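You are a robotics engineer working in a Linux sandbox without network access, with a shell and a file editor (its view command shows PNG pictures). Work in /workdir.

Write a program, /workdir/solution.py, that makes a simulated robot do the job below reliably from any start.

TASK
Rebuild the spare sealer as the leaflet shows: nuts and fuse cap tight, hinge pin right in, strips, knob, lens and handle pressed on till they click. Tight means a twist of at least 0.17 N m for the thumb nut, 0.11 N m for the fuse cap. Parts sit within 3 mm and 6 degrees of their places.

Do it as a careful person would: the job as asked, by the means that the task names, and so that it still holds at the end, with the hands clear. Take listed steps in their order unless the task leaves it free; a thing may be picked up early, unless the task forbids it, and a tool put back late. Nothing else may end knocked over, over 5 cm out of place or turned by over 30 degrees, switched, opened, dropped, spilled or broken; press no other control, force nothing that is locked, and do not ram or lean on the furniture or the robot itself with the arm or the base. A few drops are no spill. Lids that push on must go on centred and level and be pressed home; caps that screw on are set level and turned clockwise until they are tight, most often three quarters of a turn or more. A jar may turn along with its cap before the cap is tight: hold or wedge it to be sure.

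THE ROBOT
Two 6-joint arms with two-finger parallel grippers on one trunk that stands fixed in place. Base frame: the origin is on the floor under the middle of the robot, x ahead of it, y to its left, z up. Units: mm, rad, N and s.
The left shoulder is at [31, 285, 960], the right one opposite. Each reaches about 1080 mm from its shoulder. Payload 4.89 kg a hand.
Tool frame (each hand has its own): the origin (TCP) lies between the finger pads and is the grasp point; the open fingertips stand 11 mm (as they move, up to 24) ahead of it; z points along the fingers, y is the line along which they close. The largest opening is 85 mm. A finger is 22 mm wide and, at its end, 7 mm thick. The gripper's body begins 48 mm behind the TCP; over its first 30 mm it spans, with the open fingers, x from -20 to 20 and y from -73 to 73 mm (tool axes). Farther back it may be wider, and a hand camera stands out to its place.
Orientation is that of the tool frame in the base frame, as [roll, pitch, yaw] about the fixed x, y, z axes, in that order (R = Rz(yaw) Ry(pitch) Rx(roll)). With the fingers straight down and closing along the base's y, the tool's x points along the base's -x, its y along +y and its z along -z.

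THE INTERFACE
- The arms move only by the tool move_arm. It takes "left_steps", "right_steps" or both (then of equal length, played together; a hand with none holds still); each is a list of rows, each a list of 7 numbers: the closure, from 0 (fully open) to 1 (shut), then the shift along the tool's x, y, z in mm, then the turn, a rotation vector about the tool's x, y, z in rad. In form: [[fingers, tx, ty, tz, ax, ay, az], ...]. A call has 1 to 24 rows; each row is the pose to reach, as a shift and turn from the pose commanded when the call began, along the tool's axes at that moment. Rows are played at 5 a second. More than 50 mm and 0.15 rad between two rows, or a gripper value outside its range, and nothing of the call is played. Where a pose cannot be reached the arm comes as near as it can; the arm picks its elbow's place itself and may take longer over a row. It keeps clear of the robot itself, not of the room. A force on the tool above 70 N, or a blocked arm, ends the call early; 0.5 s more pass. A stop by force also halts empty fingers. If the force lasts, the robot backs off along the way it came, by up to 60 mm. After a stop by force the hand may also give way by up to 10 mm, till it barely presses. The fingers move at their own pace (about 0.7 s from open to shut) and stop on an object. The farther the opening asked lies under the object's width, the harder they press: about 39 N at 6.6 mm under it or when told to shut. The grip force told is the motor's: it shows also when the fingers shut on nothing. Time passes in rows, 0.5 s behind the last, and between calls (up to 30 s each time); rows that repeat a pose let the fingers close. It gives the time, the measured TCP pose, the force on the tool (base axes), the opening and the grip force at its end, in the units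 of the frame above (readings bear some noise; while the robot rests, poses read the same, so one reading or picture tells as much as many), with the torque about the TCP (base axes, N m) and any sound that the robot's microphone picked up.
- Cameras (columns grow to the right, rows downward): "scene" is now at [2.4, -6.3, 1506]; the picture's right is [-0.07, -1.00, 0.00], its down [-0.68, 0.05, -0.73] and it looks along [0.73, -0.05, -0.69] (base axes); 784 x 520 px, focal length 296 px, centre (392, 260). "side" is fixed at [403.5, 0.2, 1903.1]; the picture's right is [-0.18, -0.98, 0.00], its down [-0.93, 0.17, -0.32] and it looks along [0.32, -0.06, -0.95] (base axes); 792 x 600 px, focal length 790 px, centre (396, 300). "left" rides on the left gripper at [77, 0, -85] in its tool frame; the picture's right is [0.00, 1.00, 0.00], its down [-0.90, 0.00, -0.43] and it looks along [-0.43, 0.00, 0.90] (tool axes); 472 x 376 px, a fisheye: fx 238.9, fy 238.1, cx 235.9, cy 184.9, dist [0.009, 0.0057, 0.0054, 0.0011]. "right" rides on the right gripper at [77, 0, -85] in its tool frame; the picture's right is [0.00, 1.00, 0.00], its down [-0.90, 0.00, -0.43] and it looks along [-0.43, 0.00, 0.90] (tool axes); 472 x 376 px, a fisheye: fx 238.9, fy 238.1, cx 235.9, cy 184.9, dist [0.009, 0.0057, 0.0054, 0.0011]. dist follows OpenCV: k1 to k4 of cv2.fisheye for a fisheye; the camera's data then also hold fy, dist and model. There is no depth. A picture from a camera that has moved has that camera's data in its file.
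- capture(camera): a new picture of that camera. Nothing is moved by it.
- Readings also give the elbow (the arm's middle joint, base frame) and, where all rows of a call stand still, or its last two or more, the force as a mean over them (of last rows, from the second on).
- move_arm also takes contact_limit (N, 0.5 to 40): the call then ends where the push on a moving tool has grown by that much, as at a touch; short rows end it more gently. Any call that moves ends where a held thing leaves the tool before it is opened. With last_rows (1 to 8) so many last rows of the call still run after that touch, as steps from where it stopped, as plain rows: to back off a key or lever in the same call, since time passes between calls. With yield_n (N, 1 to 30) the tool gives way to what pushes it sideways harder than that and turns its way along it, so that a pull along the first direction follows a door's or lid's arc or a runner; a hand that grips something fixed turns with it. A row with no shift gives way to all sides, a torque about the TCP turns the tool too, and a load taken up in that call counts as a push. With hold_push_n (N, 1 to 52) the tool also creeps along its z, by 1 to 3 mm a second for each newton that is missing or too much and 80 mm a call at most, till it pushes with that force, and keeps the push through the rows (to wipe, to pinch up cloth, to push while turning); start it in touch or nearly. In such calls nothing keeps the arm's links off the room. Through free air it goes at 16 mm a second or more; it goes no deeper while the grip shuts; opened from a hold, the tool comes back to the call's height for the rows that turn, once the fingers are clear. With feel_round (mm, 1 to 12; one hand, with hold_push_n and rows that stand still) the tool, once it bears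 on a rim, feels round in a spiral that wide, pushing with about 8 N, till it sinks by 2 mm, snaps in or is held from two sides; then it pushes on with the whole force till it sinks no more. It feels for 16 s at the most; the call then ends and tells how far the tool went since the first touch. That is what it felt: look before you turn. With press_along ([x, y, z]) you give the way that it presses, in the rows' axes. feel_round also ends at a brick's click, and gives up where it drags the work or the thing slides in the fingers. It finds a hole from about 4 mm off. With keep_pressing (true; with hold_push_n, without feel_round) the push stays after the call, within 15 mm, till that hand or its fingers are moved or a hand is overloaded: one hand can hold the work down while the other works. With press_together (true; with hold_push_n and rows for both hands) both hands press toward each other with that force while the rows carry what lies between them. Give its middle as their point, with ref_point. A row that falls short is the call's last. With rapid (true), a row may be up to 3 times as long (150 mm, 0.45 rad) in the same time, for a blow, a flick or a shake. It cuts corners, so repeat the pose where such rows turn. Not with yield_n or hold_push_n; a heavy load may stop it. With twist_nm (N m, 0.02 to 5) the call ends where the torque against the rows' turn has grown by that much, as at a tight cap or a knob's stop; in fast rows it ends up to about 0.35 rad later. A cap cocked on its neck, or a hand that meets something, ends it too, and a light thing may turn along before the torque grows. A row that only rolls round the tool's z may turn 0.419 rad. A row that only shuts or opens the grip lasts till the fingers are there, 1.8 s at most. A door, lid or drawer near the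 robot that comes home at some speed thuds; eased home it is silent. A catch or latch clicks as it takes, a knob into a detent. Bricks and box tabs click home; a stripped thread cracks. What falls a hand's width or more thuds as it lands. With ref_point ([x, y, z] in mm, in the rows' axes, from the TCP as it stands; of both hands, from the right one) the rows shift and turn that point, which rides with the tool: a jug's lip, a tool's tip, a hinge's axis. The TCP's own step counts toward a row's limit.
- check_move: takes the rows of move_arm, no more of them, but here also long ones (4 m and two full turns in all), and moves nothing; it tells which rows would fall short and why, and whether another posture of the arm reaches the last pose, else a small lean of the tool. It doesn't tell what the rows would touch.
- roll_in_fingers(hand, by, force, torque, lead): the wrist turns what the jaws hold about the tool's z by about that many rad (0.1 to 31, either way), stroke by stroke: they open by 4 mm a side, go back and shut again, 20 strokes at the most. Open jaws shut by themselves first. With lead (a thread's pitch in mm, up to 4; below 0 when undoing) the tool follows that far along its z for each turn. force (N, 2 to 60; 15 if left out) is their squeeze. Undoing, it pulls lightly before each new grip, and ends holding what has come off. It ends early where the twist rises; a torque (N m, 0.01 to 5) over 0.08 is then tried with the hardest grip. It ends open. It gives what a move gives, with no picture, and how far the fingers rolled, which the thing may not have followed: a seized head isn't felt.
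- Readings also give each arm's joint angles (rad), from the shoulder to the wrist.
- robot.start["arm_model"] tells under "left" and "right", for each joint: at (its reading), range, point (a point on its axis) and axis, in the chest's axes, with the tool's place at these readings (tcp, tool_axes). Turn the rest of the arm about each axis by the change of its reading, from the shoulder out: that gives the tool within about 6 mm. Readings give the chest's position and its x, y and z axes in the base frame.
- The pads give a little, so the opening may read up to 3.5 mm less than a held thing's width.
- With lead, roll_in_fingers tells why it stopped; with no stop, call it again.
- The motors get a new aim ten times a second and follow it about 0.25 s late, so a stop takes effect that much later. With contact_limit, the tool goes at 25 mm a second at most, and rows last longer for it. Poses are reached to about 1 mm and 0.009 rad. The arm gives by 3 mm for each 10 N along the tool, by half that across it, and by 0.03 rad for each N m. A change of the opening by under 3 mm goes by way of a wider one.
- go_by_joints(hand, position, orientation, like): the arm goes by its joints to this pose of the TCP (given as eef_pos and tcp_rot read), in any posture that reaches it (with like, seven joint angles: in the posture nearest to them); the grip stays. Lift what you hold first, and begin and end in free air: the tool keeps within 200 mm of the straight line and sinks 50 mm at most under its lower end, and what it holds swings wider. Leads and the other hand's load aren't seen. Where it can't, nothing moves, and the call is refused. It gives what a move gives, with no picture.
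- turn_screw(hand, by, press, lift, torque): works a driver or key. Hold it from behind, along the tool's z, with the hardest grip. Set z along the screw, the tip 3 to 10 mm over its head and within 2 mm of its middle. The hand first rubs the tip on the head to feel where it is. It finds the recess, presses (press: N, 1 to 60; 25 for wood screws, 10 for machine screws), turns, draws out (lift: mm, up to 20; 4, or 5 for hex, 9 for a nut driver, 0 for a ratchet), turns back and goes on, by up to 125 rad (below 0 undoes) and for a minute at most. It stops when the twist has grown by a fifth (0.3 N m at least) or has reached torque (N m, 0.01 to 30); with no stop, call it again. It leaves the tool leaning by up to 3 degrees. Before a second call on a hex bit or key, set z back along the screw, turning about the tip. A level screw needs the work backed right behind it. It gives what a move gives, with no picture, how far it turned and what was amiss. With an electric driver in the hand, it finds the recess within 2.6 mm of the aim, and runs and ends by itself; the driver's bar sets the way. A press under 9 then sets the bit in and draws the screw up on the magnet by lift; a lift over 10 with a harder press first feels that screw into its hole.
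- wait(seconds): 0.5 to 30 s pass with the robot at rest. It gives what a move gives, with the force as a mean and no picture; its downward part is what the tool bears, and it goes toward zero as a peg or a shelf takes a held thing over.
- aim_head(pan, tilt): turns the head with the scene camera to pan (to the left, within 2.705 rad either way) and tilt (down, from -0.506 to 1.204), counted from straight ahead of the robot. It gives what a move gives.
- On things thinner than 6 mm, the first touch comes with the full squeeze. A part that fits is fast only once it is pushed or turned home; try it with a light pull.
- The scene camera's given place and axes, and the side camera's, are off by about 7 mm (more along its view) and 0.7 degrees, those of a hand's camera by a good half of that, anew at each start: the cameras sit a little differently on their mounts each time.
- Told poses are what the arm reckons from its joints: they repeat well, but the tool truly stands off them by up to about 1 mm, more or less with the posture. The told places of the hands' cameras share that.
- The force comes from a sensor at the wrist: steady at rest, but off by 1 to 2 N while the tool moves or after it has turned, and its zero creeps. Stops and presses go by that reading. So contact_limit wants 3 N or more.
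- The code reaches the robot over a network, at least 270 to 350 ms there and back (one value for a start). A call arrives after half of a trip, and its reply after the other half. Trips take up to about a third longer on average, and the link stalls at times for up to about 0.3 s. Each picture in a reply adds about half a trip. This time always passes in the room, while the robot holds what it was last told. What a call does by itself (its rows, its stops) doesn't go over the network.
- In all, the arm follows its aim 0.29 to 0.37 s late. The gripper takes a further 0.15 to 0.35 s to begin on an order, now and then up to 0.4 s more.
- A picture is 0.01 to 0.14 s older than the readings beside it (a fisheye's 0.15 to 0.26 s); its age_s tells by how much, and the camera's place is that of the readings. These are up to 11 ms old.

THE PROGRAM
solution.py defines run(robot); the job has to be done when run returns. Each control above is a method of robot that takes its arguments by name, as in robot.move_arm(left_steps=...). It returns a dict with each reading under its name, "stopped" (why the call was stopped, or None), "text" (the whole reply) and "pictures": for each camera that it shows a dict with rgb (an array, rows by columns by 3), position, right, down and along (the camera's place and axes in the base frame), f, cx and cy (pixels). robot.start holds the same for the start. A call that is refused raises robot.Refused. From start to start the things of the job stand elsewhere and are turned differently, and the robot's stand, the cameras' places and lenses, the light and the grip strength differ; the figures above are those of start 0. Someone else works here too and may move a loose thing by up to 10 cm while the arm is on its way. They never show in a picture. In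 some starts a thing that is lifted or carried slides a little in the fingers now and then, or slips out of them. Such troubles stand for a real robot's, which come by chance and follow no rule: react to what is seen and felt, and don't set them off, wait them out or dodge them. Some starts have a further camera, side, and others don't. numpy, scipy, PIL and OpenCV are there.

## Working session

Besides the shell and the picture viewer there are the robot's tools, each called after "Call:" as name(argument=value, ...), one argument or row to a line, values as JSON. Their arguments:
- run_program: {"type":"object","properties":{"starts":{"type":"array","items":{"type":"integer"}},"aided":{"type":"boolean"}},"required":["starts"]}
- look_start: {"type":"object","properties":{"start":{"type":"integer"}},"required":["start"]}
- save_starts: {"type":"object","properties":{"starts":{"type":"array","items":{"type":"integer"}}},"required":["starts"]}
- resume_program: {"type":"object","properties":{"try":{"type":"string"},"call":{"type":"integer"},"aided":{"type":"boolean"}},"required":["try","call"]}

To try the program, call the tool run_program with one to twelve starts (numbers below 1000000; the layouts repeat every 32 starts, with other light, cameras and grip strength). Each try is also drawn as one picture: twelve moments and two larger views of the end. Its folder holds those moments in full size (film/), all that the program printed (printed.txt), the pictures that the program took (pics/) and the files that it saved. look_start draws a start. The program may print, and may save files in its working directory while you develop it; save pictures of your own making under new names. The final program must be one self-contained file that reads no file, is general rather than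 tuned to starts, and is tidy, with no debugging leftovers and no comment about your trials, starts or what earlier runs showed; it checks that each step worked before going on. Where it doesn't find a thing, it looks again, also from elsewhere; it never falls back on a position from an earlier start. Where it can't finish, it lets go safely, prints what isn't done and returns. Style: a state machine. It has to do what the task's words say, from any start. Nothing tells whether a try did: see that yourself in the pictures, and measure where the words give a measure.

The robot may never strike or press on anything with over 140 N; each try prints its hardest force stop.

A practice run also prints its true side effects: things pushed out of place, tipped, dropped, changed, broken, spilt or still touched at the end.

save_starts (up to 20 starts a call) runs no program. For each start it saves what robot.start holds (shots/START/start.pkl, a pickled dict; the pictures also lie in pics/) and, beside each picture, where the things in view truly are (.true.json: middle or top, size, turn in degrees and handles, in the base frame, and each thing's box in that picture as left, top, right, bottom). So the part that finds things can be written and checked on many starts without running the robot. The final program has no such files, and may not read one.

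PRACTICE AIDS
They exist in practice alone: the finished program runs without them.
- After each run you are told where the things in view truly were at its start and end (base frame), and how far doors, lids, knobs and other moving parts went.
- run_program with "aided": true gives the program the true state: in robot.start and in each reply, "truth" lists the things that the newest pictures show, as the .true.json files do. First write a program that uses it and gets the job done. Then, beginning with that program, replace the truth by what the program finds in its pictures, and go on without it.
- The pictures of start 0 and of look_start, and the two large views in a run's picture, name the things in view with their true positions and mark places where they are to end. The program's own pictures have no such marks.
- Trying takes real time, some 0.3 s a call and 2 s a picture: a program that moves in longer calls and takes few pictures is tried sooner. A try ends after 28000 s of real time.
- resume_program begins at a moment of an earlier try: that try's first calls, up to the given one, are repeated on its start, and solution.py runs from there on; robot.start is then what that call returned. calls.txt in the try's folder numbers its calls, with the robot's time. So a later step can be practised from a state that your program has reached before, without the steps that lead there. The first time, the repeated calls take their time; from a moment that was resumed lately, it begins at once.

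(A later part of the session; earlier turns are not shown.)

```bash
cd /workdir; cat dev/p4_plan.py
```

```text
# --------------------------------------------------------------------------
# Obstacles, as heights over the bench
# --------------------------------------------------------------------------
MAP_X, MAP_Y = np.arange(-420, 460), np.arange(-760, 760)
MARGINS = (1, 3, 5, 9)                     # sideways clearances ...
CRAMPED = np.array([0.0, 0.5, 1.6, 5.0, np.inf])   # ... and the cost of lacking none, one, ... or all of them


def relief(solids):
    """The heights of the solids, in tenths of a mm, on a 1 mm grid."""
    heights = np.zeros((len(MAP_X), len(MAP_Y)), np.int16)
    for shape in (Shape(s) for s in solids if s.colour):
        reach = np.abs(shape.R[0]) @ shape.half[0]
        i, j = (slice(*np.searchsorted(axis, [c - r, c + r + 1]))
                for axis, c, r in zip((MAP_X, MAP_Y), shape.centre[0], reach))
        grid = lattice(MAP_X[i], MAP_Y[j], 600)
        top = np.maximum(600 - shape.cast(grid.reshape(-1, 3), -Z)[0], 0).reshape(grid.shape[:2])
        heights[i, j] = np.maximum(heights[i, j], top * 10)
    return heights


def cells(points):
    i = np.clip(points[..., 0] + np.float32(0.5 - MAP_X[0]), 0, len(MAP_X) - 1).astype(np.int32)
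    j = np.clip(points[..., 1] + np.float32(0.5 - MAP_Y[0]), 0, len(MAP_Y) - 1).astype(np.int32)
    return i * len(MAP_Y) + j


def widened(image, radius):
    shape = cv2.MORPH_ELLIPSE if radius < 10 else cv2.MORPH_RECT
    return cv2.dilate(image, cv2.getStructuringElement(shape, (2 * radius + 1,) * 2))


def carried(tools, points):
    """The same points at each of several poses."""
    tools = tools.astype(np.float32)
    return points.astype(np.float32) @ tools[:, :3, :3].transpose(0, 2, 1) + tools[:, None, :3, 3]


def skin(shape, spacing):
    """Points all over the surface of a shape."""
    found = []
    for s in shape.solids:
        axes = [np.linspace(-1, 1, int(np.ceil(2 * h / spacing)) + 1) for h in s.half]
        p = np.stack(np.meshgrid(*axes), axis=-1).reshape(-1, 3)
        p = p[np.abs(p).max(1) > 0.999]
        if s.is_round:
            p[:, :2] = unit(p[:, :2]) * np.abs(p[:, :2]).max(1, keepdims=True)
        found.append(apply(s.T, p * s.half))
    points = np.vstack(found)
    return points[shape.distance(points) > -0.4]


@lru_cache(maxsize=64)
def hull(width, play):
    """Points on a gripper that opens from a width by some play; the foremost come first."""
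    solids = gripper(width + play).solids
    pads = skin(Shape(*solids[0:2], *solids[6:8]), 7.5) + Z * (tip_ahead(width) - tip_ahead(width + play))
    pads = pads[(pads[:, 2] > tip_ahead(width) - 9) | (np.abs(pads[:, 0]) > 10)]
    inner = pads[np.abs(pads[:, 1]) < (width + play) / 2 + 0.1] * (1, width / max(width + play, 1), 1)
    points = np.vstack([pads, inner, skin(Shape(*solids[2:6], *solids[8:12]), 15), skin(Shape(*solids[12:]), 36)])
    return points[np.argsort(-points[:, 2], kind='stable')].astype(np.float32)


class Terrain:
    def __init__(self, heights):
        self.heights = heights.ravel()
        layers = [heights]
        for radius in np.diff((0, *MARGINS)):
            layers.append(widened(layers[-1], radius))
        self.near = cv2.merge(layers[1:]).reshape(-1, len(MARGINS))
        self.wide = widened(layers[-1], 10).ravel()
        self.far = widened(layers[-1], 55).ravel()

    def cramp(self, tools, points):
        """The cost of having so little room at each pose; infinite where the points touch something."""
        lacking = np.zeros(len(tools), int)
        for some in np.split(points, (16, 80, 240, 400)):
            todo = np.flatnonzero(lacking < len(MARGINS))
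            for batch in np.array_split(todo, len(todo) // 2000 + 1):
                p = carried(tools[batch], some)
                low = self.near.take(cells(p), axis=0) > (p[..., 2:] * 10 - 12).astype(np.int16)
                lacking[batch] = np.maximum(lacking[batch], low.any(1).sum(1))
        return CRAMPED[lacking]

    def rise(self, tools, points):
        """By how much each pose must be lifted for the points to pass well over everything."""
        p = carried(tools, points)
        return (self.wide[cells(p)] / 10 + 14 - p[..., 2]).max(1)


# --------------------------------------------------------------------------
# What an arm can reach
# --------------------------------------------------------------------------
ARM_BASE = np.array([60.0, -420.0, 960.0])     # of the right arm; the left one is its mirror image
UPPER_ARM, FOREARM, SIDESTEP, WRIST, TOOL = 425.0, 392.0, 134.0, 100.0, 242.0
ROLL_LIMIT = 2.88
MOST_TILT = 61 * DEG


class Arm:
    def __init__(self, name, bench):
        self.name, self.side = name, 1 if name == 'left' else -1
        self.bench = bench                 # the bench frame in the base frame, as this arm reckons it
        self.mirror = np.array([1, -self.side, 1])

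    @property
    def base(self):
        return apply(inverse(self.bench), ARM_BASE * self.mirror)

    def posture(self, tools):
        """For poses of the tool: the last joint's angle, the reach to spare and points in wrist and forearm."""
        tools = self.bench @ tools
        x, z, p = (tools[:, :3, k] * self.mirror for k in (0, 2, 3))
        wrist = p - TOOL * z - ARM_BASE
        pan = np.arctan2(wrist[:, 1], wrist[:, 0]) - np.arcsin(np.minimum(SIDESTEP / norm(wrist[:, :2]), 1))
        across = np.c_[-np.sin(pan), np.cos(pan), 0 * pan]
        out = unit(np.cross(z, across))
        roll = np.arctan2(np.sum(np.cross(x, out) * z, 1), -np.sum(x * out, 1))
        knuckle = wrist - WRIST * out
        end = knuckle - SIDESTEP * across
        spare = np.minimum(UPPER_ARM + FOREARM - norm(end), norm(end) - 230)
        links = np.stack([wrist, knuckle, end, 0.8 * end], axis=1)
        return roll, spare, apply(inverse(self.bench), (links + ARM_BASE) * self.mirror)

    def strain(self, tools, terrain, retreat=np.zeros(3)):
        """The cost of taking each pose and retreating from it; infinite where the arm cannot."""
        roll, spare, links = self.posture(tools)
        spare = np.minimum(spare, self.posture(pose(retreat) @ tools)[1])
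        tilt = np.arccos(np.clip(-tools[:, 2, 2], -1, 1))
        able = (spare > 2) & (np.abs(roll) < ROLL_LIMIT) & (tilt < MOST_TILT)
        able &= (links[..., 2] - 72 > terrain.far[cells(links)] / 10).all(1)
        cost = np.square(tilt / (35 * DEG)) + 1.5 * ramp(spare, 25, 0) ** 2 + 0.06 * roll ** 2
        return np.where(able, cost, np.inf)

    def route(self, start, goal, terrain, points):
        """Poses from above the start to above the goal that keep the points clear and the wrist in range."""
        rolls = self.posture(np.array([start, goal]))[0]
        a, b = start[:3, 2], goal[:3, 2]
        tilt = unit(np.cross(a, b)) * np.arctan2(norm(np.cross(a, b)), a @ b)
        way = goal[:3, 3] - start[:3, 3]
        length = norm(way) + 150 * (norm(tilt) + abs(rolls[1] - rolls[0]))
        shares = np.linspace(0, 1, int(length / 12) + 2)
        path = np.array([pose(start[:3, 3] + s * way, turn(tilt * s) @ start[:3, :3]) for s in shares])
        spins = self.side * (self.posture(path)[0] - np.interp(shares, (0, 1), rolls))
        path = np.array([T @ flat(0, 0, 0, spin) for T, spin in zip(path, spins)])
        for _ in range(4):
            least = path[:, 2, 3] + terrain.rise(path, points)
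            z = np.maximum(path[:, 2, 3], (least - 0.6 * length * np.abs(shares - shares[:, None])).max(1))
            path[:, 2, 3] = np.minimum(np.maximum.accumulate(z), np.maximum.accumulate(z[::-1])[::-1])
            inward = (self.base - path[:, :3, 3])[:, :2]
            lack = np.maximum(4 - self.posture(path)[1], 0) * np.sign(norm(inward) - 600)
            path[:, :2, 3] += 1.1 * lack[:, None] * unit(inward)
        return path

    def viewpoint(self, target, eye, terrain):
        """The tool pose that shows the target from as near the wanted eye as may be, and its cost."""
        target, eye = np.asarray(target, float), np.asarray(eye, float)
        inward = unit((self.base - eye) * (1, 1, 0))
        mounts = np.array([flat(0, 0, 0, a * DEG) @ pose(R=turn(-X * lean)) @ inverse(CAMERA)
                           for a in range(0, 360, 10) for lean in (0.05, 0.2)])
        tools, costs = [], []
        for back, up in product((0, 20, 45, 80, 120, 180, 260), (0, 40, 90)):
            place = eye + back * inward + up * Z
            along = unit(target - place)
            right = unit(np.cross(X, along))
            tools.append(pose(place, np.c_[right, np.cross(along, right), along]) @ mounts)
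            costs.append(np.full(len(mounts), (back + up) / 25))
        tools = np.vstack(tools)
        costs = np.concatenate(costs) + self.strain(tools, terrain)
        able = np.isfinite(costs)
        costs[able] += np.where(terrain.rise(tools[able], hull(OPENING, 0)) > 0, np.inf, 0)
        return tools[costs.argmin()], costs.min()

    def resting(self):
        """A pose drawn back to the arm's own side, high over everything."""
        place = self.base + (260, self.side * 330, 170)
        return pose(place, turn(Z * self.side * 65 * DEG) @ DOWN)


# --------------------------------------------------------------------------
# Choosing how to hold a part
# --------------------------------------------------------------------------
RELEASE = 4                                # the fingers let go by opening this much
DETOUR = 2.0                               # the cost of setting a part down on the way


@lru_cache(maxsize=None)
def likenesses(kind):
    """The turns after which a part looks the same."""
    return np.array([flat(0, 0, 0, 2 * np.pi * k / kind.turns) for k in range(kind.turns)])


def holds_on(kind, grip, side, pitch):
    """Tool poses in a part's frame with the pads on a grip's faces, and their costs."""
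    length, height = np.ptp(grip.along), np.ptp(grip.up)
    face = lattice(np.arange(grip.along[0], grip.along[1] + 1), np.arange(*grip.up, 0.5) + 0.25, 0)
    face = face.reshape(-1, 3)[:, [0, 2, 1]]
    enough = 2 * min(height, 13) * min(length + 1, PAD[0])
    R = turn(Y * pitch) @ turn(Z * side) @ DOWN
    top = Z * np.clip(np.mean(grip.up) + 30 * np.cos(pitch), *grip.up)
    if length > 50:
        places = [(top + X * x, abs(x) * kind.shape.radius / 3000) for x in range(-90, 91, 10)
                  if grip.along[0] <= x <= grip.along[1]]
    else:
        offsets = np.array([4, 7, 10, 13, 16, 20][:6 if abs(np.sin(2 * pitch)) > 0.6 else 2]) * (1 + length / 30)
        places = [(top + R[:, 0] * a, min(abs(a), 8) / 5) for a in (0, *offsets, *-offsets)]
    for (place, cost), depth in product(places, (2.5, 4, 5.5, 7, 8.5, 10, 11.5, 13.5, 16, 19, 22)):
        tip = place + depth * R[:, 2]
        q = (face - tip) @ R
        touch = np.sum((np.abs(q[:, 0]) < PAD[0] / 2 - 0.5) & (q[:, 2] < 0) & (q[:, 2] > -PAD[1])) / enough
        if touch > 0.28:
            G = pose(grip.place, turn(grip.turned)) @ pose(tip - tip_ahead(grip.width) * R[:, 2], R)
            yield G, cost + 5 * (1 - min(touch, 1)) ** 2 + 0.3 / touch


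@lru_cache(maxsize=None)
def holds(kind):
    """The ways to hold a part: tool poses in its frame, widths, costs and whether it can be fitted so."""
    found = []
    for grip in kind.grips:
        main = grip is kind.grips[0]
        points = hull(grip.width + 8, 0)
        tips = points[points[:, 2] > points[0, 2] - 0.1]
        behind = points[(points[:, 2] < -45) & (points[:, 2] > -135) & (np.abs(points[:, 1]) < 25)]
        pitches = [a * DEG for a in np.arange(-180, 180, 7.5) if abs(a) <= grip.pitch]
        for side, pitch in product((0,) if main and kind.turns > 1 else (0, np.pi), pitches):
            for G, cost in holds_on(kind, grip, side, pitch):
                if kind.shape.distance(apply(G, tips)).min() > 1.4 and kind.shape.distance(apply(G, behind)).min() > 6:
                    found.append((G, grip.width, cost + 1.5 * (not main), main))
    return tuple(np.array(column) for column in zip(*found))


class Site:
    """A pose of a part, with each arm's best tool pose and its cost for each way of holding it there."""

    def __init__(self, kind, T, arms, terrain, play=12, retreat=Z * 50, leans=(0,), aloft=False):
        G, width, own_cost, main = holds(kind)
        self.kind, self.T, self.play, self.aloft = kind, T, play, aloft
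        alike = likenesses(kind)[:1 if aloft else None]
        self.turns = np.vstack([about(Z * (kind.grips[0].up[1] - 5), X * a * DEG) @ alike for a in leans])
        poses = T @ self.turns
        up = poses[:, 2, :3] @ G[:, :3, :3]
        apt = (-up[..., 2] > np.cos(MOST_TILT)) & (main[:, None] | (self.turns[:, 2, 2] > 0.999))
        if kind.turns == ROUND:
            apt &= np.abs(up[..., 1]) < 0.1
        hold, like = np.nonzero(apt)
        tools = poses[like] @ G[hold]
        strains = [arm.strain(tools, terrain, retreat) for arm in arms]
        able = np.isfinite(strains).any(0)
        cost = own_cost[hold] / 2 + 10 * np.abs(self.turns[like, 1, 2]) + 2 * np.abs(tools[:, 2, 1])
        for w in set(width):
            some = able & (width[hold] == w)
            cost[some] += terrain.cramp(tools[some], hull(w, play))
        eyes = (tools @ CAMERA)[:, :3, 3] + retreat
        cost += 1.5 * (TALL.cast(eyes, apply(T, kind.shape.middle) - eyes).min(0) < 0.9)
        self.cost, self.like = {}, {}
        for arm, strain in zip(arms, strains):
            table = np.full(apt.shape, np.inf)
            table[hold, like] = cost + strain
            self.cost[arm], self.like[arm] = table.min(1), table.argmin(1)

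    def only(self, allowed, *arms):
        """The same site with just some of the holds, and of the arms."""
        site = copy(self)
        site.cost = {arm: np.where(allowed & (arm in arms), cost, np.inf) for arm, cost in self.cost.items()}
        return site

    @property
    def least(self):
        return min(cost.min() for cost in self.cost.values())


class Leg:
    """The best way to carry a part from one site to another in one hold."""

    def __init__(self, source, goal):
        costs = {arm: source.cost[arm] + goal.cost[arm] for arm in source.cost}
        self.hand = min(costs, key=lambda arm: costs[arm].min())
        self.number = number = costs[self.hand].argmin()
        self.cost = costs[self.hand][number]
        self.hold, self.width = (column[number] for column in holds(source.kind)[:2])
        self.turn_at_source, self.turn_at_goal = (site.turns[site.like[self.hand][number]] for site in (source, goal))
        self.source, self.goal = source, goal

    def gripped(self, H):
        """A part's pose in the tool frame once the closing fingers have centred it."""
        pads = H @ self.hold
        H = about(Z * 15, np.cross(pads[:3, 1], Y)) @ H
        return shifted(H, -Y * apply(H @ self.hold, Z * 15)[1])


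def total(legs):
    return sum(leg.cost + DETOUR for leg in legs) - DETOUR


def free_spots(kind, rests, terrain, arms, near):
    """Poses on the bare table, with room around them, that are handy for all of these arms."""
    places = lattice(np.arange(BENCH_X[0] + 55, 140, 20), np.arange(-480, 480, 20), 0).reshape(-1, 3)
    ways, points = stances(kind, rests, 15), skin(kind.shape, 14)
    if kind is ELEMENT:                    # its ribbon can only be taken where it lies hollow
        yield from (T for T in RIBS if terrain.heights[cells(apply(T, points))].max() <= 10 * T[2, 3])
    for T in ways:
        spots = np.array([shifted(T, p - apply(T, kind.shape.middle) * (1, 1, 0)) for p in places])
        covered = carried(spots, points)
        free = (terrain.wide[cells(covered)].max(1) == 0) & (covered[..., 0].min(1) > BENCH_X[0] + 30)
        cost = norm((places - near)[:, :2]) / 8 + terrain.far[cells(places)] / 20 + np.where(free, 0, np.inf)
        cost += sum(np.maximum(norm((places - arm.base)[:, :2]) - 780, 0) for arm in arms)
        for _ in range(14 // len(ways) + 1):
            best = cost.argmin()
            if free[best]:
                yield spots[best]
            cost += 60 * (norm(places - places[best]) < 50)


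def hand_overs(kind, arms, terrain):
    """Pairs of sites, low over the board, at which one hand gives a long part and the other takes it."""
    to_bench = inverse(arms[0].bench)
    place = np.array([-170, np.clip(apply(to_bench, X * 650)[1], -350, 350), 110])
    out = unit((place - to_bench[:3, 3]) * (1, 1, 0))
    G = holds(kind)[0]
    for way, roll in product((out, -out), (45, -45, 135, -135)):
        T = pose(place, np.c_[way, np.cross(Z, way), Z] @ turn(X * roll * DEG)) @ pose(-kind.shape.middle)
        site = Site(kind, T, arms, terrain, 30, aloft=True)
        leftward = (T @ G)[:, :3, 2] @ np.cross(Z, out)
        own = {arm: (np.abs(G[:, 0, 2]) < 0.01) & (leftward * arm.side < 0) for arm in arms}
        for (giver, taker), x in product((arms, arms[::-1]), (-50, -30, 30, 50)):
            offset = np.abs(G[:, 0, 3] - x)
            yield site.only(own[giver] & (offset < 1), giver), site.only(own[taker] & (offset > 39), taker)


def best_way(source, goal, stops, count):
    """The cheapest legs to the goal by way of so many stops at most; a stop is a site to come to and one to leave."""
    stops = [stop for stop in stops if np.isfinite(stop[0].least + stop[1].least)]
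    onward = [(goal, [])]

    def best_from(start):
        return min(([Leg(start, site), *legs] for site, legs in onward), key=total)

    for _ in range(count):
        onward = [(goal, [])] + [(arrival, best_from(departure)) for arrival, departure in stops]
    return best_from(source)


def plan(step, T, arms, terrain):
    """The legs of the best way to bring a part from T to its place; their total is infinite if there is none."""
    kind, way = step.kind, step.seat[:3, 2]
    goal = Site(kind, shifted(step.seat, way * step.short), arms, terrain, RELEASE, way * (step.entry + 10))
    goal = goal.only(holds(kind)[3], *arms)
    leans = (0,) if kind.turns == ROUND else range(-24, 25, 8) if kind in (BAR, STRIP) else (-8, 0, 8)
    tumbled = bool(T[2, 2] < 0.7)
    options = []
    for play, penalty in ((12, 0), (7, 1.5), (4, 4)):
        source = Site(kind, T, arms, terrain, play, leans=leans)
        legs = [Leg(source, goal)]
        if total(legs) > max(5, source.least + goal.least + DETOUR):
            ends = [min(arms, key=lambda arm: site.cost[arm].min()) for site in (source, goal)]
            rests = [usual_rest(kind)] + [ON_END] * (tumbled and kind.turns == ROUND and kind is not PIN)
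            stops = [(Site(kind, spot, arms, terrain),) * 2 for spot in free_spots(kind, rests, terrain, ends, T[:3, 3])]
            if tumbled and kind.shape.radius > 40:
                stops += hand_overs(kind, arms, terrain)
            legs = best_way(source, goal, stops, 3)
        options.append((total(legs) + penalty, legs))
        if total(legs) < 6:
            break
    return min(options, key=lambda option: option[0])[1]


def way_down(leg, arms, terrain, near):
    """A leg that sets down the part as it is held."""
    kind = leg.source.kind
    in_hand = leg.goal.only(np.arange(len(holds(kind)[0])) == leg.number, leg.hand)
    spots = free_spots(kind, [usual_rest(kind), *kind.rests[:1]], terrain, [leg.hand], near)
    sites = [Site(kind, spot, arms, terrain, 7) for spot in spots] + [leg.source] * (not leg.source.aloft)
    return min((Leg(in_hand, site) for site in sites), key=lambda way: way.cost)


# --------------------------------------------------------------------------
# Pressing, dragging and turning
# --------------------------------------------------------------------------
def fingertips_on(top):
    """Tool poses that put the shut fingertips on a point from above."""
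    tools = []
    slants = np.array([0, 8, -8, 16, -16, 25, -25, 35, -35]) * DEG
    for yaw, pitch, roll in product(np.arange(0, 360, 22.5) * DEG, slants, slants):
        R = turn(Z * yaw) @ turn(Y * pitch) @ turn(X * roll) @ DOWN
        lowest = -np.sign(R[2].round(3)) * (PAD[0] / 2, 7.5, tip_ahead(0))
        tools += [pose(top - R @ (lowest + X * x), R) for x in ((0,) if pitch else (0, 8, -8))]
    return np.array(tools)


def pressing_pose(step, favoured, arms, terrain):
    """An arm, and its pose with the shut fingertips on a part that is home."""
    top = apply(step.seat, Z * step.kind.shape.edges[0][:, 2].max())
    if step.fix is Fix.PUSH:
        turns = [turn(X * a * DEG) @ turn(Y * b * DEG) @ turn(Z * c) @ DOWN
                 for a, b, c in product(range(-40, 41, 10), range(-40, 1, 10), (0, np.pi))]
        tools = np.array([pose(top - 4 * Z - R @ (PAD[0] / 2 * np.sign(R[0, 0]), 0, tip_ahead(0)), R) for R in turns])
    else:
        tools = fingertips_on(top)
    cramp = terrain.cramp(tools, hull(0, 0))
    costs = {arm: arm.strain(tools, terrain, 20 * step.seat[:3, 2]) + cramp + (arm is not favoured) for arm in arms}
    arm = min(arms, key=lambda arm: costs[arm].min())
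    if np.isinf(costs[arm].min()):
        raise Mishap('there is no room to press it')
    return arm, tools[costs[arm].argmin()]


def dragging(step, T, arms, terrain):
    """An arm, its pose on top of a hemmed-in part and a shift that brings the part to where it can be taken."""
    shape = step.kind.shape
    placed, points = Shape(*shape.moved(T)), apply(T, skin(shape, 4))
    above = apply(T, shape.middle) + Z * 200
    top, bottom = above - Z * placed.paint(above, -Z)[1][0], points[:, 2].min()
    tools = fingertips_on(top)
    points = points[terrain.heights[cells(points)] < 10 * points[:, 2] + 15]
    tipping = max(0.5 * (top[2] - bottom) - 4, 0)
    options = []
    for way in (turn(Z * a * DEG) @ X for a in range(0, 360, 10 if shape.radius > 60 else 30)):
        if placed.distance(np.r_[top[:2], bottom + 2] + way * tipping)[0] > 1:
            continue
        costs = {arm: 0 for arm in arms}
        for length in range(0, 160, 5):
            moved = points + way * length
            if np.any(terrain.heights[cells(moved)] > 10 * moved[:, 2] + 15) or moved[:, 0].min() < BENCH_X[0]:
                break
            if length in (0, 15, 35, 60, 100, 150):
                there = pose(way * length) @ tools
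                cramp = terrain.cramp(there, hull(0, 0))
                costs = {arm: np.maximum(costs[arm], arm.strain(there, terrain, Z * 50) + cramp) for arm in arms}
                arm = min(arms, key=lambda arm: costs[arm].min())
                if length and np.isfinite(costs[arm].min()):
                    cost = costs[arm].min() / 2 + length / 100 + Site(step.kind, shifted(T, way * length), arms, terrain).least
                    options.append((cost, arm, tools[costs[arm].argmin()], way * length))
    cost, *drag = min(options, key=lambda option: option[0], default=(np.inf,))
    return drag if np.isfinite(cost) else None


ARC_STEP = 2 * np.pi / 45


def screwing_arc(step, favoured, arms, terrain):
    """An arm, and its poses along the longest clockwise stroke on a nut or cap that is home."""
    grip = step.kind.grips[0]
    options = []
    for pitch in np.array([0, 5, -5, 10, -10, 18, -18]) * DEG:
        R = turn(Y * pitch) @ DOWN
        hold = pose(Z * max(grip.up[1] - 16, 1.5) - tip_ahead(grip.width) * R[:, 2], R)
        tools = np.array([step.seat @ flat(0, 0, 0, -k * ARC_STEP) @ hold for k in range(45)])
        room = np.isfinite(terrain.cramp(tools, hull(grip.width, 7)))
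        for arm in arms:
            able = room & np.isfinite(arm.strain(tools, terrain, Z * 35))
            for first in np.flatnonzero(able & ~np.roll(able, 1)):
                count = np.roll(able, -first).argmin()
                worth = count + 6 * (arm is favoured) - 40 * abs(pitch)
                options.append((worth, arm, np.roll(tools, -first, axis=0)[:count]))
    if not options:
        raise Mishap('there is no room to turn it')
    return max(options, key=lambda option: option[0])[1:]
```

```bash
cd /workdir; cat dev/p3_vision.py
```

```text
# --------------------------------------------------------------------------
# Pictures
# --------------------------------------------------------------------------
# Hues as multiples of the table's colour, which takes out light and colour cast.
HUES = (('table', (1.00, 1.00, 1.00)), ('blue', (0.86, 1.03, 1.11)), ('neutral', (1.13, 0.99, 0.88)),
        ('neutral', (1.19, 0.99, 0.82)), ('wood', (1.39, 0.97, 0.64)), ('brown', (1.48, 0.86, 0.66)),
        ('brass', (1.50, 1.09, 0.41)), ('brass', (1.25, 1.20, 0.55)), ('orange', (1.69, 0.89, 0.42)),
        ('red', (1.90, 0.58, 0.52)))
SHADES = {'black': (-1.0, 0.9), 'grey': (0.3, 1.9), 'white': (0.42, 9.0)}


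def ramp(value, low, high):
    return np.clip((value - low) / (high - low), 0, 1)


def sample(image, uv):
    """An image's values at a two-dimensional array of pixel places."""
    return cv2.remap(image, uv.astype(np.float32), None, cv2.INTER_LINEAR).astype(np.float32)


@lru_cache(maxsize=4)
def pixel_rays(lens, rows, columns):
    """The ray of every second pixel, in the camera's frame."""
    fx, fy, cx, cy, dist = lens
    u, v = np.meshgrid(np.arange(0, columns, 2), np.arange(0, rows, 2))
    q = np.stack([(u - cx) / fx, (v - cy) / fy], axis=-1)
    angle = np.arctan(norm(q))
    for _ in range(8 if dist else 0):
        angle = norm(q) / np.polyval(dist, angle ** 2)
    return np.dstack([unit(q) * np.sin(angle)[..., None], np.cos(angle)]).astype(np.float32)


def camera_pose(picture):
    axes = np.c_[picture['right'], picture['down'], picture['along']]
    return pose(picture['position'], turn(turn_vector(axes @ DOWN)) @ DOWN)


class View:
    """A picture with its camera's pose C in the bench frame."""

    def __init__(self, picture, C, in_front=None, tint=None):
        dist = (*picture['dist'][::-1], 1.0) if 'dist' in picture else ()
        self.lens = (picture['f'], picture.get('fy', picture['f']), picture['cx'], picture['cy'], dist)
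        self.told, self.C = camera_pose(picture), C
        self.tool = None                   # the pose of the hand that bears the camera
        self.rgb = cv2.GaussianBlur(np.asarray(picture['rgb'], np.uint8), (0, 0), 0.6)
        self.rays = pixel_rays(self.lens, *self.rgb.shape[:2])
        self.clear = np.full(self.rgb.shape[:2], 255, np.uint8)
        self.keep(self.rays[..., 2] > np.cos(1.03))
        if in_front:
            self.blank(in_front, np.eye(4))
        clear = self.clear[::2, ::2] > 127
        self.table = self.table_colour(self.rays[clear][::7], self.rgb[::2, ::2][clear][::7], tint)
        self.tint = np.log(self.table[2] / self.table[0])
        self.likeness = self.classify()

    def keep(self, pixels):
        mask = cv2.resize(pixels * np.uint8(255), self.rgb.shape[1::-1])
        self.clear = np.minimum(self.clear, cv2.erode(mask, np.ones((3, 3)), borderValue=0))

    def blank(self, shape, C):
        """Disregard the pixels that a shape covers; C is the camera's pose in the shape's frame."""
        hits = shape.cast(C[:3, 3], self.rays.reshape(-1, 3) @ C[:3, :3].T, 0.4).min(0)
        self.keep(np.isinf(hits).reshape(self.rays.shape[:2]))

    def table_colour(self, rays, pixels, tint):
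        """The commonest bluish colour where the bare table should be; tint is how blue it was before."""
        rays = rays @ self.C[:3, :3].T
        x, y, _ = (self.C[:3, 3] + rays * (self.C[2, 3] / np.maximum(-rays[:, 2:], 1e-6))).T
        bare = (np.abs(x) < -BENCH_X[0]) & (np.abs(y) < BENCH_Y[1])
        bare &= np.isinf(Shape(BODY).cast(self.C[:3, 3], rays, 5)[0])
        pixels = pixels[bare if bare.sum() > 150 else slice(None)] + 1.0
        blueness = np.log(pixels[:, 2] / pixels[:, 0])
        trials = np.percentile(blueness, np.arange(40, 96, 2), method='nearest')
        if tint is not None:
            trials = blueness[[np.abs(blueness - tint).argmin()]]
        alike = np.abs(blueness - trials[:, None]) < 0.06
        return np.median(pixels[alike[alike.sum(1).argmax()]], axis=0).astype(np.float32)

    def classify(self):
        """For each colour of the models, an image of how well the pixels fit it (0 to 255)."""
        codes, index = np.unique((self.rgb.reshape(-1, 3) // 3) @ [1 << 16, 1 << 8, 1], return_inverse=True)
        rgb = (np.c_[codes >> 16, codes >> 8 & 255, codes & 255] * 3 + 1).astype(np.float32)
        c, trust = rgb / self.table, np.where(rgb < 248, 1, 0.05).astype(np.float32)
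        level = c.mean(1)
        misses = []
        for _, hue in HUES:
            hue = np.float32(hue)
            shade = (c * trust) @ hue / (trust @ hue ** 2)
            miss = shade[:, None] * hue - c
            misses.append(norm(np.where(rgb < 248, miss, np.minimum(miss, 0.25 * miss))) / (0.06 * level + 0.02))
        misses = np.square(misses)
        odds = np.exp((misses.min(0) - misses) / 2)
        dark = ramp(level, 0.42, 0.3)
        fits = {}
        for (name, _), share in zip(HUES, odds / odds.sum(0)):
            fits[name] = fits.get(name, 0) + share
        neutral = np.maximum(fits.pop('neutral'), dark * ramp(c[:, 0] / level, 1.45, 1.25))
        for name, (low, high) in SHADES.items():
            fits[name] = neutral * ramp(level, low - 0.08, low + 0.08) * ramp(level, high + 0.1, high - 0.1)
        fits['brown'] = np.maximum(fits['brown'], 0.9 * ramp(level, 0.52, 0.42) * ramp(c[:, 0] / c[:, 2], 1.25, 1.45))
        glare = ramp(c[:, 1], 1.1, 1.2) * ramp(c[:, 0] / c[:, 1:].max(1), 1.02, 1.08)
        fits['white'] = np.maximum(fits['white'], glare * ramp(c[:, 2], 0.75, 0.95))
        fits['brass'] = np.maximum(fits['brass'], 0.55 * glare)
        burnt = ramp(rgb[:, 0], 240, 250) * (fits['orange'] + fits['wood'] + fits['brass'])
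        fits['rubber'] = np.clip(np.maximum(fits['orange'], 0.8 * np.maximum(burnt, fits['brown'])), 0, 1)
        fits['metal'] = np.maximum(fits['white'], 0.7 * fits['grey'])
        for name in ('table', 'blue'):
            fits[name] = fits[name] * (1 - dark) * (1 - glare)
        return {name: (fit * 255).astype(np.uint8)[index].reshape(self.rgb.shape[:2]) for name, fit in fits.items()}

    def project(self, points, C=None):
        fx, fy, cx, cy, dist = self.lens
        q = apply(inverse(self.C if C is None else C).astype(points.dtype), points)
        r = np.maximum(norm(q[..., :2]), 1e-6)
        angle = np.minimum(np.arctan2(r, q[..., 2]), 1.5)
        scale = (angle * np.polyval(dist, angle ** 2) if dist else np.tan(angle)) / r
        return np.stack([q[..., 0] * scale * fx + cx, q[..., 1] * scale * fy + cy], axis=-1)

    def shows(self, points, screens=None):
        """Which of these points are in the picture and not hidden."""
        shown = sample(self.clear, self.project(points)[None])[0] > 127
        if screens is not None and shown.any():
            rays = points[shown] - self.C[:3, 3]
            shown[shown] = screens.cast(self.C[:3, 3], rays).min(0) > 1 - 4 / norm(rays)
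        return shown


# --------------------------------------------------------------------------
# Fitting shapes to the edges in pictures
# --------------------------------------------------------------------------
COARSE = (9, 6, 4, 3, 2, 2)                # how far edges are sought in each round, in pixels
FINE = (4, 3, 2, 2)
FARTHEST = 450


class Trace:
    """The edges of a shape as found in one view; C is the camera's pose in the shape's frame."""

    def __init__(self, shape, view, C, reach, screens, farthest):
        self.view = view
        eye = C[:3, 3]
        points, ways = shape.outline(eye)
        shown = view.shows(apply(view.C @ inverse(C), points), screens) & (norm(points - eye) < farthest)
        self.share = shown.mean() if shown.sum() > 5 else 0.0
        if not self.share:
            return
        self.points = points = points[shown]
        side = unit(np.cross(ways[shown], points - eye))
        inner, outer = (shape.paint(eye, points + s * side - eye)[0] for s in (-0.4, 0.4))
        swap = (inner == '') | (np.isin(inner, ('blue', 'metal')) & (outer != ''))
        side[swap] *= -1
        self.border = inner != outer
        colours = np.where(swap, outer, inner)

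        uv = view.project(points, C)
        along = unit(view.project(points + 0.2 * ways[shown], C) - uv)
        normal = along[:, ::-1] * [1, -1]
        self.normal = normal * np.sign(np.sum(normal * (view.project(points + 0.2 * side, C) - uv), 1))[:, None]
        steps = np.arange(-reach - 2.5, reach + 2.6, 0.5)
        lines = uv[:, None] + steps[:, None] * self.normal[:, None]
        own = np.zeros(lines.shape[:2])
        for colour in set(colours) - {''}:
            own[colours == colour] = sample(view.likeness[colour], lines[colours == colour]) / 255
        own = (own[:, :-2] + own[:, 1:-1] + own[:, 2:]) / 3
        inside, outside = own[:, :-8], own[:, 8:]

        tone = np.sqrt(sum(sample(view.rgb, lines + k * along[:, None]) for k in (-1, 0, 1)) / (3 * view.table))
        change = tone[:, 2:] - tone[:, :-2]
        slope = norm(3 * change - 2 * change.mean(2, keepdims=True))[:, 3:-3]
        before, here, after = slope[:, :-2], slope[:, 1:-1], slope[:, 2:]
        steps = steps[5:-5]
        agrees = np.where(self.border[:, None], 0.15 + inside * (1 - outside), 0.4 * (reach <= 3))
        worth = ((here >= after) & (here > before)) * ramp(here, 0.012, 0.06) * agrees
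        j = (worth * np.sqrt(here) * np.exp(-np.square(steps / reach))).argmax(1)
        i = np.arange(len(j))
        bend = np.minimum(before - 2 * here + after, -1e-9)[i, j]
        offset = steps[j] + np.clip(0.25 * (before - after)[i, j] / bend, -0.5, 0.5)
        self.found, self.weight = uv + offset[:, None] * self.normal, worth[i, j]

        near = np.abs(steps) <= 0.5
        sharp = ramp(np.abs(offset), 1.8, 0.9) * ramp(here[i, j], 0.015, 0.04)
        support = inside[:, near].max(1) * (0.15 + 0.85 * sharp) * (1 - 0.7 * outside[:, near].min(1))
        self.support = support[self.border]

    def misses(self, C):
        return np.sum((self.view.project(self.points, C) - self.found) * self.normal, 1)


def adjust(shape, views, cameras, sigma, reaches, screens=None, farthest=FARTHEST):
    """Find the unknowns x, of spread sigma, for which cameras(x) see the shape where its edges are.

    Gives x, how well the pictures support the outline (0 to 1) and how many full views of it they hold.
    """
    sigma = np.asarray(sigma, float)
    x = np.zeros(len(sigma))
    support = seen = 0.0
    for reach in reaches:
        traces = [Trace(shape, v, C, reach, screens, farthest) for v, C in zip(views, cameras(x * sigma))]
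        used = [t for t in traces if t.share]
        if not used:
            return x * sigma, 0.0, 0.0

        def misses(at):
            return np.concatenate([t.misses(C) for t, C in zip(traces, cameras(at * sigma)) if t.share])

        miss = misses(x)
        slopes = [(misses(x + 0.01 * e) - miss) / 0.01 if s else 0 * miss for e, s in zip(np.eye(len(x)), sigma)]
        swell = 0.4 * np.concatenate([t.border for t in used])       # blur swells or shrinks all outlines alike
        J = np.column_stack(slopes + [swell])
        weight = np.concatenate([t.weight for t in used])
        step = np.zeros(J.shape[1])
        for scale in (1.0, 0.6, 0.4, 0.3, 0.3, 0.3):
            w = weight / (1 + np.square((miss + J @ step) / (scale * reach)))
            step = -np.linalg.solve(J.T @ (J * w[:, None]) + np.eye(len(step)), J.T @ (w * miss) + np.r_[x, 0])
        x = x + step[:-1]
        supports = np.concatenate([t.support for t in used])
        support, seen = supports.sum() / max(len(supports), 8), sum(t.share for t in used)
    return x * sigma, support, seen


@dataclass
class Match:
    T: np.ndarray
    support: float
    seen: float


def nudged(T, centre, x, axes=np.eye(3)):
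    """A pose shifted by x[:3] and turned about a point by x[3:], both along the given axes."""
    return shifted(about(centre, axes @ x[3:]) @ T, axes @ x[:3])


def match(shape, T, views, sigma, reaches, screens=None, centre=None, axes=np.eye(3), farthest=FARTHEST):
    """Fit the pose of a shape that is near T."""
    centre = apply(T, shape.middle) if centre is None else centre

    def cameras(x):
        back = inverse(nudged(T, centre, x, axes))
        return [back @ view.C for view in views]

    x, support, seen = adjust(shape, views, cameras, sigma, reaches, screens, farthest)
    return Match(nudged(T, centre, x, axes), support, seen)


# --------------------------------------------------------------------------
# Searching
# --------------------------------------------------------------------------
class Atlas:
    """Maps from above, one for each colour and height, merged from several views."""

    def __init__(self, views, x_span, y_span, cell, screens=None, farthest=FARTHEST):
        self.views, self.cell, self.screens, self.farthest = views, cell, screens, farthest
        self.xs, self.ys = np.arange(*x_span, cell), np.arange(*y_span, cell)
        self.levels = {}

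    def level(self, z):
        if z not in self.levels:
            grid = lattice(self.xs, self.ys, z)
            total = np.full(grid.shape[:2], 1e-9, np.float32)
            sums = {colour: np.zeros_like(total) for colour in self.views[0].likeness}
            for view in self.views:
                eye = view.C[:3, 3].astype(np.float32)
                spread = np.sqrt(max(self.farthest ** 2 - (eye[2] - z) ** 2, 0))
                window = tuple(slice(*np.searchsorted(axis, [e - spread, e + spread]))
                               for axis, e in zip((self.xs, self.ys), eye))
                rays = grid[window] - eye
                if not rays.size:
                    continue
                uv = view.project(grid[window])
                weight = sample(view.clear, uv) * (norm(rays) < self.farthest) * np.square(rays[..., 2] / norm(rays))
                if self.screens is not None:
                    weight *= eye[0] + rays[..., 0] * eye[2] / (eye[2] - z) > BENCH_X[0]
                    weight[weight > 0] *= self.screens.cast(eye, rays[weight > 0], 1.0).min(0) > 1
                total[window] += weight
                for colour, image in view.likeness.items():
                    sums[colour][window] += weight * sample(image, uv)
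            self.levels[z] = {colour: (s / total).astype(np.uint8) for colour, s in sums.items()}
        return self.levels[z]

    def layer(self, colour, z):
        return self.level(8 * int(z // 8) + 4)[colour].astype(np.float32) / 255

    def score(self, shape):
        """How well a shape that stands over the origin would fit at each cell."""
        n = int(shape.radius / self.cell) + 4
        span = np.arange(-n, n + 1) * self.cell
        colours, depth = shape.paint(lattice(span, span, 500).reshape(-1, 3), -Z)
        colours, height = colours.reshape(2 * n + 1, -1), 500 - depth.reshape(2 * n + 1, -1)
        covered = (colours != '').astype(np.uint8)
        patches = [(c, colours == c) for c in set(shape.colours) - {''} if np.sum(colours == c) > 0.07 * covered.sum()]
        total = 0
        for colour, patch in patches:
            rim = cv2.dilate(patch.astype(np.uint8), np.ones((7, 7))) > cv2.dilate(covered, np.ones((3, 3)))
            kernel = patch / patch.sum() - 0.8 * rim / max(rim.sum(), 1)
            layer = self.layer(colour, np.median(height[patch]) - 1)
            fit = cv2.filter2D(layer ** 2, -1, kernel, borderType=cv2.BORDER_CONSTANT)
            total = total + np.sqrt(patch.sum()) * np.log(np.maximum(fit, 0) + 0.02)
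        return np.exp(total / sum(np.sqrt(patch.sum()) for _, patch in patches))

    def propose(self, shape, stances, count, allowed=True):
        """The likeliest poses of a shape; each is one of the stances, with its middle over an allowed cell."""
        peaks = []
        for T in stances:
            T = shifted(T, -apply(T, shape.middle) * (1, 1, 0))
            score = self.score(Shape(*shape.moved(T))) * allowed
            for _ in range(max(3, count // len(stances))):
                i, j = np.unravel_index(score.argmax(), score.shape)
                peaks.append((score[i, j], shifted(T, (self.xs[i], self.ys[j], 0))))
                score[max(i - 8, 0):i + 9, max(j - 8, 0):j + 9] = -1
        peaks.sort(key=lambda peak: -peak[0])
        chosen = []
        for score, T in peaks:
            rivals = sum(norm(apply(T - other, shape.middle)[:2]) < 12 + shape.radius / 3 for other in chosen)
            if score > max(0.06, 0.3 * peaks[0][0]) and rivals < 2 and len(chosen) < count:
                chosen.append(T)
        return chosen
```

```bash
cd /workdir; cat dev/p5_hand.py dev/p6_bench.py
```

```text
# --------------------------------------------------------------------------
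# Moving a hand
# --------------------------------------------------------------------------
SCATTER = np.diag([0.45] * 3 + [0.004] * 3) ** 2      # of the poses reached about those commanded
GIVE = 0.3                                 # mm by which the arm gives for each newton


def between(start, goal, step, angle=0.14):
    """Poses along the straight way to a goal, no farther apart than a step and an angle."""
    way, swing = goal[:3, 3] - start[:3, 3], turn_vector(goal[:3, :3] @ start[:3, :3].T)
    n = int(max(norm(way) / step, norm(swing) / angle)) + 1
    return [pose(start[:3, 3] + way * k / n, turn(swing * k / n) @ start[:3, :3]) for k in range(1, n + 1)]


def apart(A, B):
    """The distance and the angle between two poses."""
    return norm(A[:3, 3] - B[:3, 3]), norm(turn_vector(A[:3, :3] @ B[:3, :3].T))


def thinned(path, step, angle):
    """As few poses along a path as keep within a step and an angle of each other."""
    dense = [T for A, B in zip(path, path[1:]) for T in between(A, B, step / 6, angle / 6)]
    kept = [path[0]]
    for T, following in zip(dense, dense[1:]):
        distance, swing = apart(kept[-1], following)
        if distance > step or swing > angle:
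            kept.append(T)
    return kept[1:] + [path[-1]]


class Hand(Arm):
    def __init__(self, robot, name, bench):
        super().__init__(name, bench)
        self.robot = robot
        self.mount = np.eye(4)             # from the camera's told pose to its true one
        self.tint = None
        self.parked = False
        self.heard = ''                    # the sounds since this was last cleared
        self.reply = robot.start
        self.aim = self.reckoned()         # the commanded pose, in the base frame
        self.doubt = SCATTER               # the covariance of its error
        self.opening = min(self.gap, OPENING)

    def reading(self, name):
        return np.asarray(self.reply[f'{self.name}_{name}'], float)

    def reckoned(self):
        roll, pitch, yaw = self.reading('tcp_rot')
        return pose(self.reading('eef_pos'), turn(Z * yaw) @ turn(Y * pitch) @ turn(X * roll))

    @property
    def T(self):
        return inverse(self.bench) @ self.aim

    @property
    def actual(self):
        """The tool's pose at its measured place."""
        return inverse(self.bench) @ pose(self.reading('eef_pos'), self.aim[:3, :3])

    @property
    def gap(self):
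        return float(self.reading('finger_gap'))

    @property
    def force(self):
        return self.reading('force') @ self.bench[:3, :3]

    def track(self, aim):
        """Note a newly commanded pose. Rows are relative, so the readings are used to keep it from drifting."""
        lever = np.eye(6)
        lever[:3, 3:] = np.cross(np.eye(3), (aim - self.aim)[:3, 3]).T
        doubt = lever @ self.doubt @ lever.T + SCATTER / 200
        gain = doubt @ np.linalg.inv(doubt + SCATTER)
        measured = self.reckoned()
        miss = np.r_[(measured - aim)[:3, 3], turn_vector(measured[:3, :3] @ aim[:3, :3].T)]
        self.aim, self.doubt = nudged(aim, aim[:3, 3], gain @ miss), doubt - gain @ doubt

    def follow(self, poses, opening=None, **options):
        """Play poses as rows. Gives the reason if the call was stopped."""
        self.opening = self.opening if opening is None else float(np.clip(opening, 0, OPENING))
        for first in range(0, len(poses), 24):
            some = poses[first:first + 24]
            moves = inverse(self.T) @ np.array(some)
            rows = [[1 - self.opening / OPENING, *map(float, (*M[:3, 3], *turn_vector(M[:3, :3])))] for M in moves]
            self.reply = self.robot.move_arm(**{f'{self.name}_steps': rows}, **options)
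            self.heard += self.reply.get('heard') or ''
            aim, measured, stopped = self.bench @ some[-1], self.reckoned(), self.reply['stopped']
            if stopped and "on the row's line" in stopped and apart(aim, self.aim)[1] < 0.003:
                way = unit((aim - self.aim)[:3, 3])
                aim = shifted(self.aim, way * (way @ (measured - self.aim)[:3, 3]))
            elif stopped or 'hold_push_n' in options:
                aim, self.doubt = measured, 2 * SCATTER
            distance, angle = apart(aim, measured)
            if distance > 10 or angle > 0.06:
                aim, self.doubt, stopped = measured, 100 * SCATTER, stopped or 'the arm fell short'
            if stopped:
                self.aim, self.doubt = aim, self.doubt + SCATTER / 4
                return stopped
            if apart(aim, self.aim)[0] > 0.01:
                self.track(aim)
        return None

    def move(self, goal, step=20.0, opening=None, **options):
        return self.follow(between(self.T, goal, step), opening, **options)

    def shift(self, way, step=20.0, opening=None, **options):
        return self.move(shifted(self.T, way), step, opening, **options)

    def jaws(self, opening):
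        self.follow([self.T], opening)

    def feel(self, way, radius):
        """Press along a way and feel round for a hole."""
        along = [float(a) for a in way @ self.T[:3, :3]]
        if not self.follow([self.T] * 2, hold_push_n=8, press_along=along, feel_round=radius):
            self.aim = shifted(self.reckoned(), -GIVE * self.reading('force'))
            self.doubt = np.diag([2.0] * 3 + [0.004] * 3) ** 2
            self.move(self.actual)

    def travel(self, goal, terrain, opening=None, load=None):
        """Go to a pose over the top of everything; load holds points of a carried part, in the tool frame."""
        widths = {round(self.gap), round(self.gap if opening is None else opening)}
        points = np.vstack([hull(min(w, OPENING), 0) for w in widths] + ([] if load is None else [load]))
        path = self.route(self.T, goal, terrain, points)
        self.parked = False
        step, angle = (46, 0.3) if load is None else (26, 0.14)
        poses = between(self.T, path[0], step / 2) + thinned(path, step, angle) + between(path[-1], goal, 15)
        stopped = self.follow(poses + [goal], opening, rapid=load is None)
        if stopped:
            raise Mishap(f'the {self.name} hand was held up: {stopped}')

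    def look(self):
        picture = self.robot.capture(camera=self.name)['pictures'][self.name]
        told = inverse(self.bench) @ camera_pose(picture)
        fingers = Shape(*gripper(min(self.gap, OPENING)).moved(inverse(CAMERA @ self.mount))[:14])
        view = View(picture, told @ self.mount, fingers, self.tint)
        view.tool = told @ inverse(CAMERA)
        self.tint = view.tint if self.tint is None else self.tint
        return view

    def calibrate(self, views, sigma, reaches):
        """Fit this arm's bench frame (x, y, z, yaw) and its camera's mount to views of the sealer."""
        def placed(x):
            return self.bench @ flat(*x[:4]), pose(x[4:7] + self.mount[:3, 3], turn(x[7:]) @ self.mount[:3, :3])

        def cameras(x):
            bench, mount = placed(x)
            return [inverse(bench) @ view.told @ mount for view in views]

        x, support, _ = adjust(LANDMARKS, views, cameras, (*sigma, 3, 3, 6, 0.007, 0.007, 0.007), reaches, None, 330)
        for view, C in zip(views, cameras(x)):
            view.C = C
        self.bench, self.mount = placed(x)
        return support
# --------------------------------------------------------------------------
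# What lies where
# --------------------------------------------------------------------------
SEARCH_ORDER = (COVER, HANDLE, TIMER, BAR, ELEMENT, STRIP, ARM, LENS, NUT, BUFFER, BUSH, CAP, KNOB, PIN, FUSE)
RAISED = {BAR: (12,), ELEMENT: (8, 18), ARM: (10,), PIN: (10,)}    # heights of the racks for long parts
LEAST_SUPPORT = {ARM: 0.36, CAP: 0.38, NUT: 0.4, BAR: 0.4, BUFFER: 0.42, PIN: 0.44, FUSE: 0.47, TIMER: 0.5,
                 COVER: 0.5, KNOB: 0.5, LENS: 0.5, ELEMENT: 0.5, HANDLE: 0.55, STRIP: 0.55, BUSH: 0.55}


def laid_out(kind):
    """The stances in which a part is set out."""
    return [shifted(T, Z * z) for T in stances(kind, [usual_rest(kind)]) for z in (0, *RAISED.get(kind, ()))]


def levelled(kind, T):
    """A long part's pose, rolled so that the faces for the pads stand upright."""
    if kind not in RAISED:
        return T
    axis = T[:3, 2 if kind is PIN else 0]
    return about(apply(T, kind.shape.middle), -axis * np.arctan(T[2, 1] / np.cross(axis, T[:3, 1])[2])) @ T


@dataclass(eq=False)
class Part:
    kind: Kind
    T: np.ndarray = None                   # None while its place is not known
    fitted: bool = False

    @property
    def centre(self):
        return apply(self.T, self.kind.shape.middle)

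    @property
    def solids(self):
        return [s for s in self.kind.shape.moved(self.T) if s.colour]


class Bench:
    def __init__(self, leaflet):
        self.leaflet = leaflet
        self.parts = [Part(step.kind) for step in STEPS]
        self.clutter = np.full((len(MAP_X), len(MAP_Y)), 650, np.int16)

    def fixed(self):
        return [*FIXTURES.solids, *LEAFLET_STAND.moved(self.leaflet)]

    def loose(self, without=None):
        return [s for part in self.parts if part is not without and part.T is not None for s in part.solids]

    def heights(self, without=None):
        return np.maximum(relief(self.fixed() + self.loose(without)), self.clutter)

    def terrain(self, without=None):
        return Terrain(self.heights(without))

    def airspace(self, without=None):
        """The terrain for passing over; it leaves room for small parts wherever they may have got to."""
        return Terrain(np.maximum(self.heights(without), 330))

    def screens(self, place, radius, without=None):
        """The things that may hide what lies within a radius of a place."""
        solids = [s for s in self.fixed() + self.loose(without) if s.colour and s is not BODY]
        return Shape(BODY, *(s for s in solids if Shape(s).distance(place)[0] < radius + 50))

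    def fit_leaflet(self, views):
        L = self.leaflet
        found = match(LEAFLET, L, views, (20, 20, 0, 0, 0.02, 0.1), (14, *COARSE), TALL, L[:3, 3], L[:3, :3], 700)
        if found.support > 0.3:
            self.leaflet = found.T

    def fit(self, part, T, views):
        """Fit a part that lies near T to the views that show it best."""
        shape = part.kind.shape
        centre, probes = apply(T, shape.middle), apply(T, shape.edges[0][::5])
        screens = self.screens(centre, shape.radius, part)
        views = sorted(views, key=lambda v: norm(v.C[:3, 3] - centre) - 500 * v.shows(probes, screens).mean())[:5]
        leans = part.kind in RAISED
        sigma = (5, 5, 8 * leans, 0.05 * leans, 0.1 * leans, 0.1)
        found = match(shape, T, views, sigma, COARSE, screens, axes=turn(Z * yaw_of(T)))
        found.T = levelled(part.kind, found.T)
        return found

    def confirm(self, part, view):
        """A part's pose from one close view, or None if it is not where it was."""
        shape = part.kind.shape
        found = match(shape, part.T, [view], (2, 2, 0, 0, 0, 0.03), COARSE, self.screens(part.centre, shape.radius, part))
        return found.T if found.support > 0.6 * LEAST_SUPPORT[part.kind] else None

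    def seek(self, part, atlas, stances):
        """Look for a part; it gets its pose if it is found."""
        part.T = None
        shape, others = part.kind.shape, self.loose()
        taken = widened(relief(others + FEET + LEAFLET_STAND.moved(self.leaflet)), 3).ravel()
        allowed = taken[cells(lattice(atlas.xs, atlas.ys, 0))] == 0
        trials = atlas.propose(shape, stances, 10 if shape.radius < 40 else 4, allowed)
        if part.kind in (ARM, TIMER, PIN):
            trials += [about(apply(T, shape.middle), Z * np.pi) @ T for T in trials[:3]]
        solid, core = Shape(*SEALER.solids, *others), skin(shape, 6)
        fits = [self.fit(part, T, atlas.views) for T in trials]
        fits = [m for m in fits if m.seen > 0.8 and solid.distance(apply(m.T, core)).min() > -3]
        self.fits = fits
        best = max(fits, key=lambda m: m.support, default=None)
        if best and best.support > LEAST_SUPPORT[part.kind]:
            part.T = best.T

    def atlas(self, views, x_span=BENCH_X, y_span=BENCH_Y):
        stand = Shape(*(Solid(s.T, s.half + 2.5, False, s.colour) for s in LEAFLET_STAND.moved(self.leaflet)))
        for view in views:
            view.blank(stand, view.C)
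        return Atlas(views, x_span, y_span, 2, TALL)

    def survey(self, views):
        """Find all parts that are not yet fitted, and whatever else lies on the table."""
        atlas = self.atlas(views)
        todo = sorted((p for p in self.parts if not p.fitted), key=lambda p: SEARCH_ORDER.index(p.kind))
        for part in todo:
            part.T = None
        for part in todo:
            self.seek(part, atlas, laid_out(part.kind))
        covered = np.ones(self.clutter.shape, np.uint8)
        table = cv2.resize(atlas.layer('table', 0), None, fx=2, fy=2)
        i, j = BENCH_X[0] - MAP_X[0], BENCH_Y[0] - MAP_Y[0]
        covered[i:i + table.shape[0], j:j + table.shape[1]] = table < 0.25
        covered[:i] = 0
        covered[widened(relief(self.fixed() + self.loose()), 9) > 0] = 0
        self.clutter = cv2.morphologyEx(covered, cv2.MORPH_OPEN, np.ones((9, 9))) * np.int16(550)
        self.clutter[i:, np.abs(MAP_Y) > 640] = 1100
        self.clutter[np.ix_(MAP_X > 90, np.abs(MAP_Y) > 660)] = 2900
```

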